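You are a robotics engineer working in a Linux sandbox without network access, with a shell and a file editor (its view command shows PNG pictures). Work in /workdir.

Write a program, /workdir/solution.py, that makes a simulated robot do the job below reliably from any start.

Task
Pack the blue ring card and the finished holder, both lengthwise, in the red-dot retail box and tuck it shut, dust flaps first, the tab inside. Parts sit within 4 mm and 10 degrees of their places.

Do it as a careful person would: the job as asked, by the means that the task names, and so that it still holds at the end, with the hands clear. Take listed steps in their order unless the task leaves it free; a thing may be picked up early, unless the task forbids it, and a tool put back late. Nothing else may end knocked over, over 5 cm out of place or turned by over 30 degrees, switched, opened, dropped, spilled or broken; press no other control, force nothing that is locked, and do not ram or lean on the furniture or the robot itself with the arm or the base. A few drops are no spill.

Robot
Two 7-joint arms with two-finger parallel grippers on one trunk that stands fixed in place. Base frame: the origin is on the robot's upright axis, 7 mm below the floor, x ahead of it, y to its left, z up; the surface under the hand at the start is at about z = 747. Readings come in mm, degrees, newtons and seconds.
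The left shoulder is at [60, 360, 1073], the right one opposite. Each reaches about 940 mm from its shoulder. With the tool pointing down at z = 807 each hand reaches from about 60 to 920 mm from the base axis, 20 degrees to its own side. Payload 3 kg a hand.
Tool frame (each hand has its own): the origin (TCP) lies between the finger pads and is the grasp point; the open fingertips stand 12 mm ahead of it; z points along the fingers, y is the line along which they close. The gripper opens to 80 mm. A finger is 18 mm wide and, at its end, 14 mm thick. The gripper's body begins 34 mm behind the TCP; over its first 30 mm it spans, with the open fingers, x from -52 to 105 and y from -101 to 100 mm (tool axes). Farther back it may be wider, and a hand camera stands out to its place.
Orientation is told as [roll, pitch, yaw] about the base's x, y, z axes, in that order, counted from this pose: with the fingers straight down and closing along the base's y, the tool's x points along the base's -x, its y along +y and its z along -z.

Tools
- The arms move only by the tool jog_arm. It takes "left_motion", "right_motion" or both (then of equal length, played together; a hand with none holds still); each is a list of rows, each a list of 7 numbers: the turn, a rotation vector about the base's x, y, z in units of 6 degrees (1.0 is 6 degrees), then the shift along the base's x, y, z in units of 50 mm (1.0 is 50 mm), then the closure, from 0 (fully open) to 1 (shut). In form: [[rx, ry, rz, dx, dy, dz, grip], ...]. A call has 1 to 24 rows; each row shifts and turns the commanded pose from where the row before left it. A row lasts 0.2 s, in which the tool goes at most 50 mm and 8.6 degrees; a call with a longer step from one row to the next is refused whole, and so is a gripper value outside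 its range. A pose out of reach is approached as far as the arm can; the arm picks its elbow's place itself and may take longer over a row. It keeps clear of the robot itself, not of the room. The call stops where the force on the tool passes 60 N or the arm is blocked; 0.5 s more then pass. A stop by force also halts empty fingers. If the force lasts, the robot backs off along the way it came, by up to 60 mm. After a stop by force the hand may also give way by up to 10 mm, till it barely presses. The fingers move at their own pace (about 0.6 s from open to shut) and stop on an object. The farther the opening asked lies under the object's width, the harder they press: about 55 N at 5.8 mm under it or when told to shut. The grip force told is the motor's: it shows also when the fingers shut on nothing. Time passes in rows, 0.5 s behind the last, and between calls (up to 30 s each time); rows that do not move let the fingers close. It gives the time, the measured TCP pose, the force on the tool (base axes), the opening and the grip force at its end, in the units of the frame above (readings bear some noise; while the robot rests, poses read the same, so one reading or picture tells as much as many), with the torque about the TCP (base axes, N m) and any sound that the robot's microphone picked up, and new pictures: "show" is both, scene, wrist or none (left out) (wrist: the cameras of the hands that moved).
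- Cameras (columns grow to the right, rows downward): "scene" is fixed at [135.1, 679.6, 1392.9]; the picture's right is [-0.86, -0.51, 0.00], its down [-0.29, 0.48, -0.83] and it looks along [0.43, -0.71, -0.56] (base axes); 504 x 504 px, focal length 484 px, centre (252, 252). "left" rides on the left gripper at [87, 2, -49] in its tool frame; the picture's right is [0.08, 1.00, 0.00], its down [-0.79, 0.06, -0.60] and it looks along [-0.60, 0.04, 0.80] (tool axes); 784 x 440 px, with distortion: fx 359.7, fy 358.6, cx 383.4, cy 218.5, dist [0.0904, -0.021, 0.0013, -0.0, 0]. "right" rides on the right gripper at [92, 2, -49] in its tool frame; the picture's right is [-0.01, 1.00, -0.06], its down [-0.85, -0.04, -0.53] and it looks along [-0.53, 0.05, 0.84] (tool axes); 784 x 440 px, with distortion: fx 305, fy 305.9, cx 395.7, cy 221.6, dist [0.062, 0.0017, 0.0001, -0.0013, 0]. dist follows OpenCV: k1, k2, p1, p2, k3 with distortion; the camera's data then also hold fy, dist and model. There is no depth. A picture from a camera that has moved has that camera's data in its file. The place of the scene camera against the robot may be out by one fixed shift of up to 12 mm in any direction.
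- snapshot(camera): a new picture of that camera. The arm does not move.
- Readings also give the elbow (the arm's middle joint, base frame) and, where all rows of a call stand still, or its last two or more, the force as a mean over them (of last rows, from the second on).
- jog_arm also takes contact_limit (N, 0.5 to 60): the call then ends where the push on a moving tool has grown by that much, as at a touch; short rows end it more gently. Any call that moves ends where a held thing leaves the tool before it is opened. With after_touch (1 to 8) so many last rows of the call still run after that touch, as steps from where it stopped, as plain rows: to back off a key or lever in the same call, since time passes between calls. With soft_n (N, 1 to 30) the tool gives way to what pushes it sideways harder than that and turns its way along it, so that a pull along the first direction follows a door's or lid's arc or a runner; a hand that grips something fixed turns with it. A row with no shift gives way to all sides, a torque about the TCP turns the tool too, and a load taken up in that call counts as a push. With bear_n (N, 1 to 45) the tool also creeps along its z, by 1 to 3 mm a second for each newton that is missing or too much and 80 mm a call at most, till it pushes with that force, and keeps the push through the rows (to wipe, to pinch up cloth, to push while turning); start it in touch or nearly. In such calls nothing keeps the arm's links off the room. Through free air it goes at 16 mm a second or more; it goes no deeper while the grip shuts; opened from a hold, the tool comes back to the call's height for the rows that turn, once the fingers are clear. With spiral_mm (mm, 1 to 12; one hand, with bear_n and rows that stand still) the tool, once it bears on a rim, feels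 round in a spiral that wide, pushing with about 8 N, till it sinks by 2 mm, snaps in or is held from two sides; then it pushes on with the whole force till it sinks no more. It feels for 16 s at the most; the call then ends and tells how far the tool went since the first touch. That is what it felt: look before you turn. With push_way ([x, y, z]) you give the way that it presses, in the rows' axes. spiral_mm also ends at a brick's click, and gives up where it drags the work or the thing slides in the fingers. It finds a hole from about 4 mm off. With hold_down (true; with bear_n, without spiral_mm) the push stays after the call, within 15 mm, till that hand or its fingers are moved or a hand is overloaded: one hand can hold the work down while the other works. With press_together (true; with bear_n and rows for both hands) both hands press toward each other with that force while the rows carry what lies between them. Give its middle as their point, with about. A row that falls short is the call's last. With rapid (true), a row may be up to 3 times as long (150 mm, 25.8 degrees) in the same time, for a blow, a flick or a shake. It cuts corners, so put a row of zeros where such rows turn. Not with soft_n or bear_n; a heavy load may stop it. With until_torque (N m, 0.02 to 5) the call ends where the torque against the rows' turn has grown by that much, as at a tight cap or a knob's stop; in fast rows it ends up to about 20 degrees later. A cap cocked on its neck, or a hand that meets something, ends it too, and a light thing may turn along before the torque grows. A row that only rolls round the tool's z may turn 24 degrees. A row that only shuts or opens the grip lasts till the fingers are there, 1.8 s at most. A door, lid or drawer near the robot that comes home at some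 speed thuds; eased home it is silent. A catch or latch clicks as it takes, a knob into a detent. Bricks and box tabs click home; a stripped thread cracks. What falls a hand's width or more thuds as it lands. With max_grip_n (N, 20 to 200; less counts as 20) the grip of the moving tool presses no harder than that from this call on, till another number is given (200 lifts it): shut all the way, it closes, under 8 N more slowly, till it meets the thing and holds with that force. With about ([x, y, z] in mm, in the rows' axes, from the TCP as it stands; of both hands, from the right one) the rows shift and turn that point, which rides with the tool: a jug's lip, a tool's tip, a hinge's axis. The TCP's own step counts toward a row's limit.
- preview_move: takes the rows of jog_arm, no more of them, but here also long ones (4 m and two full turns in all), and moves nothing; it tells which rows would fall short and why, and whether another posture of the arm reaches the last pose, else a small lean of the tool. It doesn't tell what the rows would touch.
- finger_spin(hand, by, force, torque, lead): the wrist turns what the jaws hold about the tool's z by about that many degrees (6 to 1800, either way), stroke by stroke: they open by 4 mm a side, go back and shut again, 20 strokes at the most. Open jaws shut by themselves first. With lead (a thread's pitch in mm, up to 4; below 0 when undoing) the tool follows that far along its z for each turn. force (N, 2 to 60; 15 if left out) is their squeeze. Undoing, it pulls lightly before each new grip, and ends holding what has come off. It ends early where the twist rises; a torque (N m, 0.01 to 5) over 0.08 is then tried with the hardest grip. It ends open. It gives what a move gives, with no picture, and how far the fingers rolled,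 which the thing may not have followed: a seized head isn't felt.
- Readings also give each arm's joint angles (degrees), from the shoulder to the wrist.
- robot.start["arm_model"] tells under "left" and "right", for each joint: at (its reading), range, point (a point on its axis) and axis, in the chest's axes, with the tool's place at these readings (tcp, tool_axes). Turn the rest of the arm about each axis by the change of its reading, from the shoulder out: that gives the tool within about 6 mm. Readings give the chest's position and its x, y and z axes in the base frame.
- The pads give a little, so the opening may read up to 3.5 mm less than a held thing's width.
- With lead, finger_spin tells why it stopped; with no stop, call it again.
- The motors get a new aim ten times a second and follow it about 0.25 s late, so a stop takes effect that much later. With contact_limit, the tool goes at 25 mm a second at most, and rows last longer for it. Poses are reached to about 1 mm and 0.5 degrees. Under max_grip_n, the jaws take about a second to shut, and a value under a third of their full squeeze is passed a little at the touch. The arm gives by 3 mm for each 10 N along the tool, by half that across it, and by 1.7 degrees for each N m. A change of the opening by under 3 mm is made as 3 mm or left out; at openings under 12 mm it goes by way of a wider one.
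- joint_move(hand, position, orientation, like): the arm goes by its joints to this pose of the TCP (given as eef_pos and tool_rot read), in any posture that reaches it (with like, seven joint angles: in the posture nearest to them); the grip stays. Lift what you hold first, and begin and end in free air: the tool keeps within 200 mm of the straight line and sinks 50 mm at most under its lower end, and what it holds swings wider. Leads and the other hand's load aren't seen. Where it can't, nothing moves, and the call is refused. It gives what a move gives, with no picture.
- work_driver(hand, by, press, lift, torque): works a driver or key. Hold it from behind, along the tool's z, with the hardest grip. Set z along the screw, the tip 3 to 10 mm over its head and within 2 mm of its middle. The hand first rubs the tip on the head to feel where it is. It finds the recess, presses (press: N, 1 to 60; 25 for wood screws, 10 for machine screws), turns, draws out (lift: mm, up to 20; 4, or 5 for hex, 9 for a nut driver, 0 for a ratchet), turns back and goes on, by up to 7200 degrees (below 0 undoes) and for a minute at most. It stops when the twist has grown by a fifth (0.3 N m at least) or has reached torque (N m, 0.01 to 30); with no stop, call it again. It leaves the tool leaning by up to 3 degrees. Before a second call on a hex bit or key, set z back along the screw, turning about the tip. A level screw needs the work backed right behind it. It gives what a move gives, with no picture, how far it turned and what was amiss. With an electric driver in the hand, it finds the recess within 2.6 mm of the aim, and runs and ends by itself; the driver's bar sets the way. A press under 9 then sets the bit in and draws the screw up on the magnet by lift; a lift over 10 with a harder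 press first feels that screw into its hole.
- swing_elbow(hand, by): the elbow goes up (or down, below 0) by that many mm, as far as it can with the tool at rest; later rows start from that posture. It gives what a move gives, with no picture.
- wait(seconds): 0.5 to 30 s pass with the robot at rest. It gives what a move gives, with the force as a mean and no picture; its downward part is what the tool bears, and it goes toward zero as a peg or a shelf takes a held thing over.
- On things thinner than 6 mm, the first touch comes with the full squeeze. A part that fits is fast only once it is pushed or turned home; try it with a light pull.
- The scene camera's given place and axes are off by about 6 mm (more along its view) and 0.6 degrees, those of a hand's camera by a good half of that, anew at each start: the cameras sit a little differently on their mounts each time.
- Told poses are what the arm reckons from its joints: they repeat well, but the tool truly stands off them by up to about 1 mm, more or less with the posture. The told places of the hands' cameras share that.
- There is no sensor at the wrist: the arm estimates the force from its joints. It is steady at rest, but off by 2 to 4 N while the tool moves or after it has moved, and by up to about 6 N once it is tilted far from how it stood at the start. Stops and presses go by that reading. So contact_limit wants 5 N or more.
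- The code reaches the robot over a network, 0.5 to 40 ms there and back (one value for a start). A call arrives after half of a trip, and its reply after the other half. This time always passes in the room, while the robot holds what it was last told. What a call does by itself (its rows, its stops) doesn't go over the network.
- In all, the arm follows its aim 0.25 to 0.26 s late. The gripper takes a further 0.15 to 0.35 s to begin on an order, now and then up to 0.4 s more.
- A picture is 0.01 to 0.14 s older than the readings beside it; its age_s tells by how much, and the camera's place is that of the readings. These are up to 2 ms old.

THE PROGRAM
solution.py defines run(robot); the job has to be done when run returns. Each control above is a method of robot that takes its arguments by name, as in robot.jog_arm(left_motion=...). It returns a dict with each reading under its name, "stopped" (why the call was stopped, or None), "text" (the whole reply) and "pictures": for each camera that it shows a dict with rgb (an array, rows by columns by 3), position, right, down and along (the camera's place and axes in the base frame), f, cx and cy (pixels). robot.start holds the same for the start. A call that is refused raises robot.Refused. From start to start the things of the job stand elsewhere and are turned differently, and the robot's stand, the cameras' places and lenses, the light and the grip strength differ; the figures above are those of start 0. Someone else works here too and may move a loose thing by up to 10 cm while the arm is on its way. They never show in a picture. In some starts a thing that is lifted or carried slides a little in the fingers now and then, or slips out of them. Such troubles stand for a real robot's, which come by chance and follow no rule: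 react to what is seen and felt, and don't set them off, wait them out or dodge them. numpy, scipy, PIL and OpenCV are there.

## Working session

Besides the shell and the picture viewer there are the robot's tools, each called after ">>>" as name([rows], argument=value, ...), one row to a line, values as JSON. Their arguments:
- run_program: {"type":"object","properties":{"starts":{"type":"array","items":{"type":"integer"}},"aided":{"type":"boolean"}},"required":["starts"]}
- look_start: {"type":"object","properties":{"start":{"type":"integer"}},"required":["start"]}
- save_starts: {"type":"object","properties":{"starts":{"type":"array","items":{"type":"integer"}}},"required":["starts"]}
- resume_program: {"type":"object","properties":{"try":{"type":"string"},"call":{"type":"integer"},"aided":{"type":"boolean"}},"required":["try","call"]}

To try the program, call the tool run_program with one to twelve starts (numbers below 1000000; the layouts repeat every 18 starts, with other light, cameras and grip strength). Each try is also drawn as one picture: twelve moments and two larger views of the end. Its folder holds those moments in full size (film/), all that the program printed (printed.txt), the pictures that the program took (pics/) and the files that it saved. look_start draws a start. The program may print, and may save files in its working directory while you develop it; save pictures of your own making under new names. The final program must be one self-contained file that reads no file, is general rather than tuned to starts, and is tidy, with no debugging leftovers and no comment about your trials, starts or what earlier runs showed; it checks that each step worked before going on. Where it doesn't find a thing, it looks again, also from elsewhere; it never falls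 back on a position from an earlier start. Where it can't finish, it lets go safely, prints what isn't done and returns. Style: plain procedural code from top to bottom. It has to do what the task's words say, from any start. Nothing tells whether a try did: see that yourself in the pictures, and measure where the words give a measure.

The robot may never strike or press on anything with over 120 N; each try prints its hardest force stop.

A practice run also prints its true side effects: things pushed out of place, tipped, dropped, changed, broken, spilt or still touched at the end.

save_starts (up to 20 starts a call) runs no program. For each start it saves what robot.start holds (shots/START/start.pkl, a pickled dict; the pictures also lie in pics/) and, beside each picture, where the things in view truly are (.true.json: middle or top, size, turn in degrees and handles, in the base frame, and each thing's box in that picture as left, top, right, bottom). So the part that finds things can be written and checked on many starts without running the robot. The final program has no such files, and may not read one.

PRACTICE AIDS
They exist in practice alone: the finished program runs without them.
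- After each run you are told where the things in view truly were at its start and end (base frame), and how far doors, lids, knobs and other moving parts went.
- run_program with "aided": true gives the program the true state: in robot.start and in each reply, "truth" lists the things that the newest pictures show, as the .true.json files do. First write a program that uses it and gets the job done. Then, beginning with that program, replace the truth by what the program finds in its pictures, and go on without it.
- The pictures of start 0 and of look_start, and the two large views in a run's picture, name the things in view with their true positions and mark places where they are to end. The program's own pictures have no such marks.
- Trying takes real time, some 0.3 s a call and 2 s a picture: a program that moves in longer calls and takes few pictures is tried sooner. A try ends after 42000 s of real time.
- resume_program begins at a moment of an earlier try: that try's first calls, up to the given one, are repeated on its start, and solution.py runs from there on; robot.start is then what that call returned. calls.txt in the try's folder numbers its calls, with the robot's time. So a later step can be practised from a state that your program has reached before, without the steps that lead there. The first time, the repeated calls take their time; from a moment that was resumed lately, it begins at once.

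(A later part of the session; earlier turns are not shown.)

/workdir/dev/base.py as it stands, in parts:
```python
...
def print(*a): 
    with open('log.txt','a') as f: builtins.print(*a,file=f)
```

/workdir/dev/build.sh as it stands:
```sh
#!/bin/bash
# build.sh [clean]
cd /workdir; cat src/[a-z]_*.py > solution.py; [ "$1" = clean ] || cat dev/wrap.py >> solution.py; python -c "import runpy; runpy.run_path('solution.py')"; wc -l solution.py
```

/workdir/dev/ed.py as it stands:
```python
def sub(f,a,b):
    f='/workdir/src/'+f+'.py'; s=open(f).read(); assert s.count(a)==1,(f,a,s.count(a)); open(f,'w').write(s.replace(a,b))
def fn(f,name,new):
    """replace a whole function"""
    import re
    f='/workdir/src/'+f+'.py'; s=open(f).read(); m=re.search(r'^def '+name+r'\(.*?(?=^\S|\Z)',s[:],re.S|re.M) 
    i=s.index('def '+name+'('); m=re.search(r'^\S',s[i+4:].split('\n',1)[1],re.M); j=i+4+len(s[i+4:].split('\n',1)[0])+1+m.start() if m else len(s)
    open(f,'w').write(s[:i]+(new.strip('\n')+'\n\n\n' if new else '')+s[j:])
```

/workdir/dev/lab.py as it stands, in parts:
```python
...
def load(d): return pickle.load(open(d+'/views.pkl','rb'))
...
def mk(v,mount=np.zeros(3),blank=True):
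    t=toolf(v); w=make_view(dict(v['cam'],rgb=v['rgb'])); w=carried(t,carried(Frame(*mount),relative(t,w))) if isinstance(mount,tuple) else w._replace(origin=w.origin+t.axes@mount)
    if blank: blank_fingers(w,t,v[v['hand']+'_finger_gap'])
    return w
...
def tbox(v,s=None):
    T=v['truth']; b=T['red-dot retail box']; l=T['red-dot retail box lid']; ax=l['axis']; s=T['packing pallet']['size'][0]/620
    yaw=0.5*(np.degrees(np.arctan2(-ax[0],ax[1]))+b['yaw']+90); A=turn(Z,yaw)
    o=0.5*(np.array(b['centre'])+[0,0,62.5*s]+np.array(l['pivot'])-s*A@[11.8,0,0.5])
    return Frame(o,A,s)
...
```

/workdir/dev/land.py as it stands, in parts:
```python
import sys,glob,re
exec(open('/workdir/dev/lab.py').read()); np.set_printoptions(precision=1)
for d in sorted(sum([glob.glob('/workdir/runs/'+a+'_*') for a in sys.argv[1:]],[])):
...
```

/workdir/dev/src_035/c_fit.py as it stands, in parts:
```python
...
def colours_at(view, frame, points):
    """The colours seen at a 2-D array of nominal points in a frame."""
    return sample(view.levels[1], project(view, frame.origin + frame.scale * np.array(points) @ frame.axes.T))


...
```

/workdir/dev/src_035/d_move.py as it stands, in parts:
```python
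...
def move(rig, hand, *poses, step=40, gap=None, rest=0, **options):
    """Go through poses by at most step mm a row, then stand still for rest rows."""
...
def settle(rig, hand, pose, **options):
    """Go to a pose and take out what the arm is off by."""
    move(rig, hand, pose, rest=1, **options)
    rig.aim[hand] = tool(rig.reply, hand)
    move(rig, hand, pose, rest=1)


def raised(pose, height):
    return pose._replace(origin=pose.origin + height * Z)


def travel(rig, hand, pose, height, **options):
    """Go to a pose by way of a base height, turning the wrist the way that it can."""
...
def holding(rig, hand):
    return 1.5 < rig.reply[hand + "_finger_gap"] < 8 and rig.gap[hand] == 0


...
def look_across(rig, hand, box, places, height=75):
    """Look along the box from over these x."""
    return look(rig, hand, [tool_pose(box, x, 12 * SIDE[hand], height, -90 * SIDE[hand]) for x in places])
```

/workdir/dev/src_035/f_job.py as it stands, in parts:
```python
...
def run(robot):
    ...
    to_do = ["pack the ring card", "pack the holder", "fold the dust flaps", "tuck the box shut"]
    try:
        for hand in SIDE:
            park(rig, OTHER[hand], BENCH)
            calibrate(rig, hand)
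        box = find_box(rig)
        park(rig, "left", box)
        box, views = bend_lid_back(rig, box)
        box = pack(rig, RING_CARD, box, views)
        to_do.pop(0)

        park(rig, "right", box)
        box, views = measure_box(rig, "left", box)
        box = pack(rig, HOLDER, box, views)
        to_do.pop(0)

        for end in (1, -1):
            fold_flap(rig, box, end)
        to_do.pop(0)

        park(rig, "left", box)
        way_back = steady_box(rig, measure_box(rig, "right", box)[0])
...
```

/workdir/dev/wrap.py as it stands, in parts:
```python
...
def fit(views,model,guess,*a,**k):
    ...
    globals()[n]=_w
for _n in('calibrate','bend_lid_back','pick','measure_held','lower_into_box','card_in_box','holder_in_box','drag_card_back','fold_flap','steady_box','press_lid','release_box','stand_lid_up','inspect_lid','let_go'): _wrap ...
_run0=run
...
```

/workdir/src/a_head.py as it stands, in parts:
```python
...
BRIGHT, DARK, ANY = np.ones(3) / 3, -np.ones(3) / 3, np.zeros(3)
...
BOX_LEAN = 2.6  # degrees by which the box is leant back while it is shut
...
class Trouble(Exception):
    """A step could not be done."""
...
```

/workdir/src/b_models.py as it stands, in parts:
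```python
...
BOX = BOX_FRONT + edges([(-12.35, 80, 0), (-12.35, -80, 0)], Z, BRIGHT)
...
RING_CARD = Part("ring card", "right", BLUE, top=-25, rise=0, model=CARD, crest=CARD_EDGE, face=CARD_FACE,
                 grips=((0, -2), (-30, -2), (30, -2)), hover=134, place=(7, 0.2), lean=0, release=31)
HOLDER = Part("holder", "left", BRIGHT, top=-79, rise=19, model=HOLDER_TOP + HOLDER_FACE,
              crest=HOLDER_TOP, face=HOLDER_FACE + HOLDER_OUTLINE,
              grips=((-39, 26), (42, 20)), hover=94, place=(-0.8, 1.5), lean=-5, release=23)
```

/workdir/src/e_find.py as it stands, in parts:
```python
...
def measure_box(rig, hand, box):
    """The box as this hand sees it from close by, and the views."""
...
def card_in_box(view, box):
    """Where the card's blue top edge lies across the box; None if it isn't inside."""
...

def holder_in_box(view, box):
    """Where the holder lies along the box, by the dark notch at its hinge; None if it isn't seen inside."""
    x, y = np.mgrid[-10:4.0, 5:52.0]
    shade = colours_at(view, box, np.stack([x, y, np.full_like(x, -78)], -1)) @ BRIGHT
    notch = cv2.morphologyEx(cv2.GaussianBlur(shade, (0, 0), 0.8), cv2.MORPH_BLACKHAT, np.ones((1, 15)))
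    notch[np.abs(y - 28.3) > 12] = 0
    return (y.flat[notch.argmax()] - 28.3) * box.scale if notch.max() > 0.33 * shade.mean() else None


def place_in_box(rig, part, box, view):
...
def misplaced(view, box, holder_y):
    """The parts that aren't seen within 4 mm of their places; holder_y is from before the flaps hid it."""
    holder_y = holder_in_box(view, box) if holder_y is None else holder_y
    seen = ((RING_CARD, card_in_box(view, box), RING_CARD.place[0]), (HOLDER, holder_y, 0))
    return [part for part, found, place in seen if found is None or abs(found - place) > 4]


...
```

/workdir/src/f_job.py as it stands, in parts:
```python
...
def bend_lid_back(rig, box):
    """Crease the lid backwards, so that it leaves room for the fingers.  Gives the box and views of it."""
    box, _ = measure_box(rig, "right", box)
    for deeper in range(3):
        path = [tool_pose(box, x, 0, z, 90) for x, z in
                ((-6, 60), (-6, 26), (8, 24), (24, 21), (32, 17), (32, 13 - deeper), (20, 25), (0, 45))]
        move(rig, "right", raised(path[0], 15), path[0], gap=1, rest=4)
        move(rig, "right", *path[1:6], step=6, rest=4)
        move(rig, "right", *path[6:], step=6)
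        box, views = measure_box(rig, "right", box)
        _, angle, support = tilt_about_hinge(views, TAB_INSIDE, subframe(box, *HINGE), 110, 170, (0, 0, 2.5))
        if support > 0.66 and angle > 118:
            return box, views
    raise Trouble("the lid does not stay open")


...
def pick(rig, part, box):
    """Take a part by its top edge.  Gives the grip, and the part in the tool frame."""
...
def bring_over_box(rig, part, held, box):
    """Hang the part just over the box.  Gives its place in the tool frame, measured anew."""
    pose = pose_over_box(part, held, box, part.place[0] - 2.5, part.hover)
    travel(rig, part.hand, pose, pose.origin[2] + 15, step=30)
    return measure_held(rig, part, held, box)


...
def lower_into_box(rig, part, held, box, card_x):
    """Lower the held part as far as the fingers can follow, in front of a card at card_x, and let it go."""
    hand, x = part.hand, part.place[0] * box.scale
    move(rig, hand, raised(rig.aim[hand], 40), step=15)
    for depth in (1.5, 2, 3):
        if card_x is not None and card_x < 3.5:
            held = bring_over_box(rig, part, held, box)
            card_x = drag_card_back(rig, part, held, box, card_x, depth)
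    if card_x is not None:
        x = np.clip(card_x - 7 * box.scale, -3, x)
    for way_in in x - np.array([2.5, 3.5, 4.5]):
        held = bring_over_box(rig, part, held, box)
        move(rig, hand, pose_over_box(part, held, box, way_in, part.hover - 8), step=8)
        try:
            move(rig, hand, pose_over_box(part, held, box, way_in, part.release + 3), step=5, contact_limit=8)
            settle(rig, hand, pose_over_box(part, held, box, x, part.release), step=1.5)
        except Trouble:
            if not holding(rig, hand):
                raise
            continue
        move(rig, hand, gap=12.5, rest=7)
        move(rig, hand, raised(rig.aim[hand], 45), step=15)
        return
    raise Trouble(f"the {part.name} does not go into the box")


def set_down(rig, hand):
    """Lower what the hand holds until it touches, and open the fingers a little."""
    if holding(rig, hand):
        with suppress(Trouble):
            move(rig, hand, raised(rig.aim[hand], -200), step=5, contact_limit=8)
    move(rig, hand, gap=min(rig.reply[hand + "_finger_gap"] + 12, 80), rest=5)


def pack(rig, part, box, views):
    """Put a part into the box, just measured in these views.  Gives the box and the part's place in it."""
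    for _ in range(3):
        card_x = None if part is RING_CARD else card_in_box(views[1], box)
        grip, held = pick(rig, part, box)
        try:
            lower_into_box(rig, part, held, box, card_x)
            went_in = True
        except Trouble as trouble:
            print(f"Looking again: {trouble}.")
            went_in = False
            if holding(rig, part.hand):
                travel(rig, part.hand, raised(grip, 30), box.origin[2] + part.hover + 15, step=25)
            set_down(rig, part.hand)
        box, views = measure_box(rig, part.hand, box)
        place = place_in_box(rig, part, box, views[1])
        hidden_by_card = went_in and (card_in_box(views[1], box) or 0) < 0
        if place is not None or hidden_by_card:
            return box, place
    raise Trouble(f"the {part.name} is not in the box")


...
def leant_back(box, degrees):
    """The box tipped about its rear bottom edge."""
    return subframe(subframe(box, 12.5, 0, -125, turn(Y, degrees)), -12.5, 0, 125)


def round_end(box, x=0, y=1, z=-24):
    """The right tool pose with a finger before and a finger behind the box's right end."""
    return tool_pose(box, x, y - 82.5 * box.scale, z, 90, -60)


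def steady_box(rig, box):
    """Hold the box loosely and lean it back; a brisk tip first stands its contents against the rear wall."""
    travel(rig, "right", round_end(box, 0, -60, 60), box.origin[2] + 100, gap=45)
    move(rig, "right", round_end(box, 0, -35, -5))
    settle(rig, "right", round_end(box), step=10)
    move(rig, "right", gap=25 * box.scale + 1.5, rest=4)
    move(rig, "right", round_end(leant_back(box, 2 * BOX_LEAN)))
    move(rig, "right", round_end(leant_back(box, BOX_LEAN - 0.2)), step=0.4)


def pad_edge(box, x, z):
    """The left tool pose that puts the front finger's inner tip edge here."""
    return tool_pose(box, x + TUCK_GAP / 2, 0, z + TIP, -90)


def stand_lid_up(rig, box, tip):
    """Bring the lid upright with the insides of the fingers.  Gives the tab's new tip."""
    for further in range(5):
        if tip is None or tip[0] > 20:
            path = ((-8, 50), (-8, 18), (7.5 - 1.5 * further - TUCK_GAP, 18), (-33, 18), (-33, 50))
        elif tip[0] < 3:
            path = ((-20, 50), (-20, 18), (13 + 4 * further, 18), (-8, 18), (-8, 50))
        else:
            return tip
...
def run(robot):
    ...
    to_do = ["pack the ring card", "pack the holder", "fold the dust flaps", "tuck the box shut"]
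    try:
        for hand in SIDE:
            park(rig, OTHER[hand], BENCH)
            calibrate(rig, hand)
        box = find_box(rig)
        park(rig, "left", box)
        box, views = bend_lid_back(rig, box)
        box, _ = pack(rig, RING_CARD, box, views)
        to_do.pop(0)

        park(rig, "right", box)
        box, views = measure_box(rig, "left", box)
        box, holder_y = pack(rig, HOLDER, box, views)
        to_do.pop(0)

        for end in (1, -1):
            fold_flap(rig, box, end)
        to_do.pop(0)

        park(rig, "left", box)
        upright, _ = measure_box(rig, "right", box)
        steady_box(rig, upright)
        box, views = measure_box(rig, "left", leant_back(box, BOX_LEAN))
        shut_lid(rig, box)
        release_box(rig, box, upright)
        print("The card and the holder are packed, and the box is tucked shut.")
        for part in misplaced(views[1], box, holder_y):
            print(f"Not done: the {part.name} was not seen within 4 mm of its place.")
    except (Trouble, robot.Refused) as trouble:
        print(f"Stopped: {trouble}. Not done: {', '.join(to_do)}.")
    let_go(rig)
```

```bash
cd /workdir; cat dev/lab.py | cut -c1-220 | head -40
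```

```text
import glob,pickle,sys,time
for _f in sorted(glob.glob('/workdir/src/[a-z]_*.py')): exec(open(_f).read())
np.set_printoptions(precision=2,suppress=True,linewidth=170)
def load(d): return pickle.load(open(d+'/views.pkl','rb'))
def toolf(v,h=None):
    h=h or v['hand']; return Frame(np.array(v[h+'_eef_pos']),Rotation.from_euler('xyz',v[h+'_tool_rot'],degrees=True).as_matrix()@TOOL_DOWN,1.0)
def mk(v,mount=np.zeros(3),blank=True):
    t=toolf(v); w=make_view(dict(v['cam'],rgb=v['rgb'])); w=carried(t,carried(Frame(*mount),relative(t,w))) if isinstance(mount,tuple) else w._replace(origin=w.origin+t.axes@mount)
    if blank: blank_fingers(w,t,v[v['hand']+'_finger_gap'])
    return w
def overlay(view,items,centre=None,half=None,N=(520,400)):
    im=np.clip(view.rgb/2.2,0,1)**0.8*255
    P=np.vstack([f.origin+np.array(m)[:,:2].reshape(-1,3)@f.axes.T*f.scale for m,f in items]); uv=np.clip(project(view,P),0,[784,440])
    c=(uv.min(0)+uv.max(0))/2; k=-max(((uv.max(0)-uv.min(0))+30)/N)
    M=np.array([[k,0,c[0]-k*N[0]/2],[0,k,c[1]-k*N[1]/2]])
    im=cv2.warpAffine(im.astype(np.uint8),M,N,flags=cv2.INTER_CUBIC|cv2.WARP_INVERSE_MAP)
    for m,f in items:
        m=np.array(m,float); con=contrasts(view,m,f.origin[None],f.axes[None]*f.scale,1)[0]
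        q=(project(view,f.origin+m[:,:2]@f.axes.T*f.scale)-M[:,2])/k
        for (a,b),c in zip(q,con):
            a,b=a+.2*(b-a),b+.2*(a-b)
            if np.isfinite(c): cv2.line(im,tuple((a*16).astype(int).tolist()),tuple((b*16).astype(int).tolist()),(255,255,0) if c>0.025 else (255,0,0),1,cv2.LINE_AA,4)
    return im
def sheet(T,cols):
    T=list(T)
    while len(T)%cols: T.append(T[0]*0)
    cv2.imwrite('/tmp/m.png',np.vstack([np.hstack(T[i:i+cols]) for i in range(0,len(T),cols)])[:,:,::-1])
RUNS=sorted(glob.glob('/workdir/runs/010_*')+glob.glob('/workdir/runs/016_*'))
try: MF=pickle.load(open('/workdir/dev/mounts_f.pkl','rb'))
except Exception: MF={}
def tbox(v,s=None):
    T=v['truth']; b=T['red-dot retail box']; l=T['red-dot retail box lid']; ax=l['axis']; s=T['packing pallet']['size'][0]/620
    yaw=0.5*(np.degrees(np.arctan2(-ax[0],ax[1]))+b['yaw']+90); A=turn(Z,yaw)
    o=0.5*(np.array(b['centre'])+[0,0,62.5*s]+np.array(l['pivot'])-s*A@[11.8,0,0.5])
    return Frame(o,A,s)
def views(d,L,tag,h=None): 
    V=[v for v in L if v['tag']==tag and h in(None,v['hand'])]; return V,[mk(v,MF[d,v['hand']][:3]) for v in V]
def diff(t,f): return np.r_[within(t,f.origin),Rotation.from_matrix(t.axes.T@f.axes).as_rotvec(degrees=True),100*(f.scale/t.scale-1)]
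def tholder(v):
    T=v['truth']; t=T['finished holder']; s=T['packing pallet']['size'][0]/620; th=np.degrees((t['foot_top_z'][1]-t['foot_top_z'][0]-56*s)/(146*s))
```

```bash
cd /workdir && cat > dev/notch2.py <<'E'
exec(open('/workdir/dev/lab.py').read())
from multiprocessing import Pool
cv2.setNumThreads(1)
def one(d):
    L=[v for v in load(d) if v['tag']=='measure_box' and v['hand']=='left']; out=[]
    for k in range(3,len(L),3):
        V=L[k:k+3]; W=[mk(v,v['mount']) for v in V]; b=tbox(V[1]); T=V[1]['truth']; lean=T['red-dot retail box']['tilt']
        hx=((np.array(T['finished holder']['centre'])-T['red-dot retail box']['centre'])@b.axes)
        if abs(hx[0])>15: continue
        if lean>0: b=leant_back(b,2.6)
        b,_=fit(W,BOX,b,shift=(8,8,8),tilt=(0,0,2.5),seeds=2500)
        x,y=np.mgrid[-10:7.0,5:52.0]
        shade=colours_at(W[1],b,np.stack([x,y,np.full_like(x,-78)],-1))@BRIGHT
        notch=cv2.morphologyEx(cv2.GaussianBlur(shade,(0,0),0.8),cv2.MORPH_BLACKHAT,np.ones((1,15)))
        notch[np.abs(y-28.3)>12]=0; i=notch.argmax()
        out.append(f"t{T['finished holder']['tilt']} ({hx[0]:4.1f},{hx[1]:4.1f}) -> ({x.flat[i]:3.0f},{y.flat[i]-28.3:4.1f}) {notch.max()/shade.mean():.2f}")
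    return d[-12:].replace('start','')+'  '+' | '.join(out)
D=sorted(sum([glob.glob('/workdir/runs/'+a+'_*') for a in sys.argv[1:]],[]))
with Pool(4) as p: print('\n'.join(p.map(one,D)))
E
python dev/notch2.py 048 049 051 052
```

```text
/048_63  t98 (-4.0, 0.0) -> ( -5, 0.7) 0.60 | t88 (-2.0, 1.0) -> (  1, 0.7) 0.85
/048_66  t91 (-1.0, 0.0) -> ( -1,-0.3) 1.63 | t89 (-2.0, 0.1) -> (  2,-1.3) 0.82
/048_67  t91 ( 0.1, 1.0) -> (  1, 0.7) 1.59 | t88 (-0.9, 1.0) -> (  1, 0.7) 0.82
/048_68  t91 (-3.0, 0.3) -> ( -2,-0.3) 1.30 | t88 (-3.0, 0.3) -> (  0,-0.3) 0.53
/048_69  t91 (-3.0,-0.1) -> ( -2,-1.3) 1.21 | t88 (-3.0,-0.1) -> ( -1,-0.3) 0.63
/048_70  t91 ( 0.0, 1.0) -> (  0, 0.7) 1.18 | t88 (-0.9, 2.0) -> (  1, 0.7) 0.95
/048_71  t91 (-3.9, 1.4) -> ( -4, 0.7) 1.10 | t82 (-2.9, 1.3) -> (  0,-0.3) 0.64
/048_72  t91 (-1.0, 0.0) -> (  0,-0.3) 1.46 | t88 (-2.0, 0.0) -> (  1,-1.3) 0.55
/048_73  t91 (-3.2, 1.7) -> ( -3, 1.7) 1.22 | t83 (-2.2, 1.8) -> (  0, 1.7) 0.79
/048_74  t91 (-1.1, 2.0) -> ( -1, 1.7) 1.34 | t88 (-1.1, 2.0) -> (  1, 1.7) 0.81
/048_75  t91 (-2.0, 1.1) -> ( -1, 0.7) 1.26 | t83 (-1.0, 1.0) -> (  2,-0.3) 0.26
/048_76  t91 (-1.1, 0.9) -> (  0, 0.7) 1.58 | t85 (-1.1, 0.9) -> (  3,-0.3) 0.78
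/049_68  t90 (-2.4, 7.2) -> ( -1, 6.7) 1.69 | t88 (-3.4, 7.3) -> (  0, 6.7) 0.67
/049_77  t91 (-1.0, 0.0) -> (  0,-0.3) 1.17 | t84 (-1.0, 0.0) -> (  3,-1.3) 0.84
/049_78  t91 (-2.2,-2.9) -> ( -3,-3.3) 0.71 | t88 (-3.2,-2.8) -> (  0,-3.3) 0.52
/049_79  t91 (-3.0, 0.9) -> ( -2, 0.7) 1.24 | t89 (-3.0, 0.9) -> (  0, 0.7) 0.78
/049_80  t91 (-1.2, 1.9) -> ( -1, 1.7) 1.31 | t88 (-1.2, 1.9) -> (  1, 1.7) 0.86
/049_81  t91 (-2.0, 1.0) -> ( -1, 0.7) 1.30 | t89 (-2.0, 1.0) -> (  1, 0.7) 0.65
/049_82  t91 (-1.0, 0.1) -> (  0,-0.3) 1.59 | t84 ( 0.1, 1.0) -> (  3, 0.7) 0.91
/049_83  t97 (-5.0, 2.0) -> ( -6, 0.7) 0.58 | t84 (-1.0, 2.0) -> (  3, 1.7) 0.65
/049_84  t91 (-2.0, 0.1) -> ( -2,-0.3) 1.34 | t84 (-2.0, 0.1) -> (  2,-0.3) 0.61
/049_85  t97 (-4.6, 7.2) -> ( -1, 5.7) 0.11 | t88 (-2.7, 6.1) -> (  1, 6.7) 0.78
/049_86  t91 (-1.1,-0.9) -> ( -1,-1.3) 1.34 | t88 (-2.0, 0.2) -> (  0,-1.3) 0.53
/049_87  t98 (-5.0,-1.1) -> (  0,-9.3) 0.09 | t89 (-1.0,-1.0) -> (  2,-1.3) 0.74
/051_68  t91 (-1.9, 1.2) -> ( -2, 0.7) 1.36 | t88 (-2.9, 1.3) -> (  1, 0.7) 0.48
/051_85  t91 (-2.0, 0.1) -> ( -1,-0.3) 1.47 | t88 (-2.0, 0.1) -> (  1,-0.3) 0.64
/051_88  t98 (-3.0, 0.1) -> ( -5,-0.3) 0.64 | t88 ( 0.0, 0.0) -> (  2,-1.3) 0.65
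/051_89  t91 (-1.2,-1.9) -> (  0,-1.3) 0.90 | t88 (-1.2,-1.9) -> (  2,-1.3) 0.71
/051_90  t91 (-1.0, 0.0) -> ( -1,-0.3) 1.47 | t88 (-1.0, 0.0) -> (  1,-0.3) 0.90
/051_91  t98 (-4.1, 0.6) -> (  0, 0.7) 0.08 | t84 ( 0.0, 0.0) -> (  3, 0.7) 0.51
/051_92  t91 (-2.0, 0.9) -> ( -1,-0.3) 1.28 | t84 (-0.0, 1.0) -> (  4, 0.7) 0.73
/051_93  t91 (-1.0,-1.0) -> ( -2,-0.3) 1.23 | t83 ( 0.0, 0.0) -> (  3, 0.7) 0.60
/051_94  t91 (-2.0,-0.2) -> ( -1,-1.3) 1.43 | t88 (-2.1, 0.8) -> (  0,-4.3) 0.93
/051_95  t91 (-1.0, 0.0) -> (  0,-0.3) 1.08 | t88 (-1.0, 0.0) -> (  1,-0.3) 0.71
/051_96  t91 (-2.0, 0.1) -> ( -2,-0.3) 1.18 | t83 ( 0.0, 0.0) -> (  3,-0.3) 0.64
/051_97  t91 (-2.0,-0.0) -> ( -2,-1.3) 1.30 | t89 (-2.0,-0.0) -> (  1,-0.3) 0.87
052_100  t91 (-1.0,-0.9) -> ( -1,-1.3) 1.05 | t88 (-2.0,-0.9) -> (  1,-1.3) 0.76
052_101  t91 (-1.0, 1.0) -> ( -1, 0.7) 1.47 | t84 ( 0.0, 2.0) -> (  3, 0.7) 0.75
052_102  t91 (-2.0, 1.1) -> ( -2,-0.3) 1.36 | t84 (-1.0, 1.0) -> (  2,-0.3) 0.33
052_103  t91 (-2.0, 0.1) -> ( -2, 0.7) 1.49 | t88 (-1.9, 1.1) -> (  1,-0.3) 1.10
052_104  t91 (-2.0, 0.2) -> ( -1,-0.3) 1.36 | t83 ( 0.0, 0.0) -> (  3,-2.3) 0.27
052_105  t91 (-1.0,-0.0) -> ( -1,-0.3) 1.36 | t88 (-1.0,-0.0) -> (  2,-1.3) 0.55
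052_106  t91 ( 0.0, 1.0) -> ( -1, 0.7) 1.49 | t88 (-1.0, 1.0) -> (  1, 0.7) 1.00
/052_33  t97 (-4.0,-0.1) -> ( -5,-1.3) 0.32
/052_68  t91 (-0.9, 1.1) -> ( -1, 0.7) 1.47 | t88 (-1.9, 1.2) -> (  1,-0.3) 0.69
/052_91  t91 (-2.2, 1.8) -> ( -2, 1.7) 1.23 | t83 (-0.1, 1.0) -> (  2, 1.7) 0.59
/052_98  
/052_99  t91 (-1.0, 1.0) -> ( -1, 1.7) 1.30 | t89 (-2.0, 1.0) -> (  1, 0.7) 0.83
```

```bash
cd /workdir && python - <<'E'
exec(open('/workdir/dev/ed.py').read())
fn('e_find','holder_in_box','''def holder_in_box(view, box):
    """The holder's x and y in the box, by the dark notch at its hinge; None if it isn't seen inside."""
    x, y = np.mgrid[-10:7.0, -23:24.0]
    shade = colours_at(view, box, np.stack([x, y + 28.3, np.full_like(x, -78)], -1)) @ BRIGHT
    notch = cv2.morphologyEx(cv2.GaussianBlur(shade, (0, 0), 0.8), cv2.MORPH_BLACKHAT, np.ones((1, 15)))
    notch[np.abs(y) > 12] = 0
    best = notch.argmax()
    return box.scale * np.array([x.flat[best], y.flat[best]]) if notch.max() > 0.22 * shade.mean() else None
''')
fn('e_find','place_in_box','''def seen_in_box(rig, part, box, view):
    """Whether a part shows in the box, in this view or from a little to either side."""
    place_in = card_in_box if part is RING_CARD else holder_in_box
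    return place_in(view, box) is not None or any(
        place_in(look_across(rig, part.hand, box, [x])[0], box) is not None for x in (-8, 8))
''')
fn('e_find','misplaced','''def misplaced(view, box):
    """The parts whose tops aren't seen over their places."""
    seen = ((RING_CARD, card_in_box(view, box), RING_CARD.place[0]), (HOLDER, holder_in_box(view, box), (1, 0)))
    return [part for part, found, place in seen if found is None or np.abs(found - place).max() > 4]
''')
fn('f_job','pack','''def pack(rig, part, box, views):
    """Put a part into the box, just measured in these views.  Gives the box, measured anew."""
    for _ in range(3):
        card_x = None if part is RING_CARD else card_in_box(views[1], box)
        grip, held = pick(rig, part, box)
        try:
            lower_into_box(rig, part, held, box, card_x)
            if part is HOLDER:  # it may lean into the shade, so it is looked for once the box is tipped
                return measure_box(rig, part.hand, box)[0]
        except Trouble as trouble:
            print(f"Looking again: {trouble}.")
            if holding(rig, part.hand):
                travel(rig, part.hand, raised(grip, 30), box.origin[2] + part.hover + 15, step=25)
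            set_down(rig, part.hand)
        box, views = measure_box(rig, part.hand, box)
        if seen_in_box(rig, part, box, views[1]):
            return box
    raise Trouble(f"the {part.name} is not in the box")
''')
fn('f_job','steady_box','''def steady_box(rig, box):
    """Take the box loosely between the fingers, without squeezing it."""
    travel(rig, "right", round_end(box, 0, -60, 60), box.origin[2] + 100, gap=45)
    move(rig, "right", round_end(box, 0, -35, -5))
    settle(rig, "right", round_end(box), step=10)
    move(rig, "right", gap=25 * box.scale + 1.5, rest=4)


def stand_contents_up(rig, box, upright):
    """Tip the box back briskly, which rights what leans forwards in it, and leave it leaning a little.

    Gives the leaning box and the parts that are still out of place.
    """
    box = leant_back(box, BOX_LEAN)
    for degrees in (5.2, 9, 9):
        move(rig, "right", round_end(leant_back(upright, degrees)))
        move(rig, "right", round_end(leant_back(upright, BOX_LEAN - 0.2)), step=0.4)
        box, views = measure_box(rig, "left", box)
        astray = misplaced(views[1], box)
        if not astray:
            break
    return box, astray
''')
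sub('f_job','box, _ = pack(rig, RING_CARD, box, views)','box = pack(rig, RING_CARD, box, views)')
sub('f_job','box, holder_y = pack(rig, HOLDER, box, views)','box = pack(rig, HOLDER, box, views)')
sub('f_job','''        box, views = measure_box(rig, "left", leant_back(box, BOX_LEAN))
''','''        box, astray = stand_contents_up(rig, box, upright)
''')
sub('f_job','for part in misplaced(views[1], box, holder_y):','for part in astray:')
sub('f_job','np.clip(card_x - 7 * box.scale, -3, x)','np.clip(card_x - 6.7 * box.scale, -3, x)')
sub('f_job','np.array([2.5, 3.5, 4.5])','np.array([3.5, 4.5, 5.5])')
sub('f_job','part.place[0] - 2.5, part.hover','part.place[0] - 3.5, part.hover')
sub('b_models','place=(-0.8, 1.5)','place=(0.7, 1.3)')
E
sed -i "s/'steady_box',/'steady_box','stand_contents_up',/" dev/wrap.py; dev/build.sh
```

```text
1003 solution.py
```

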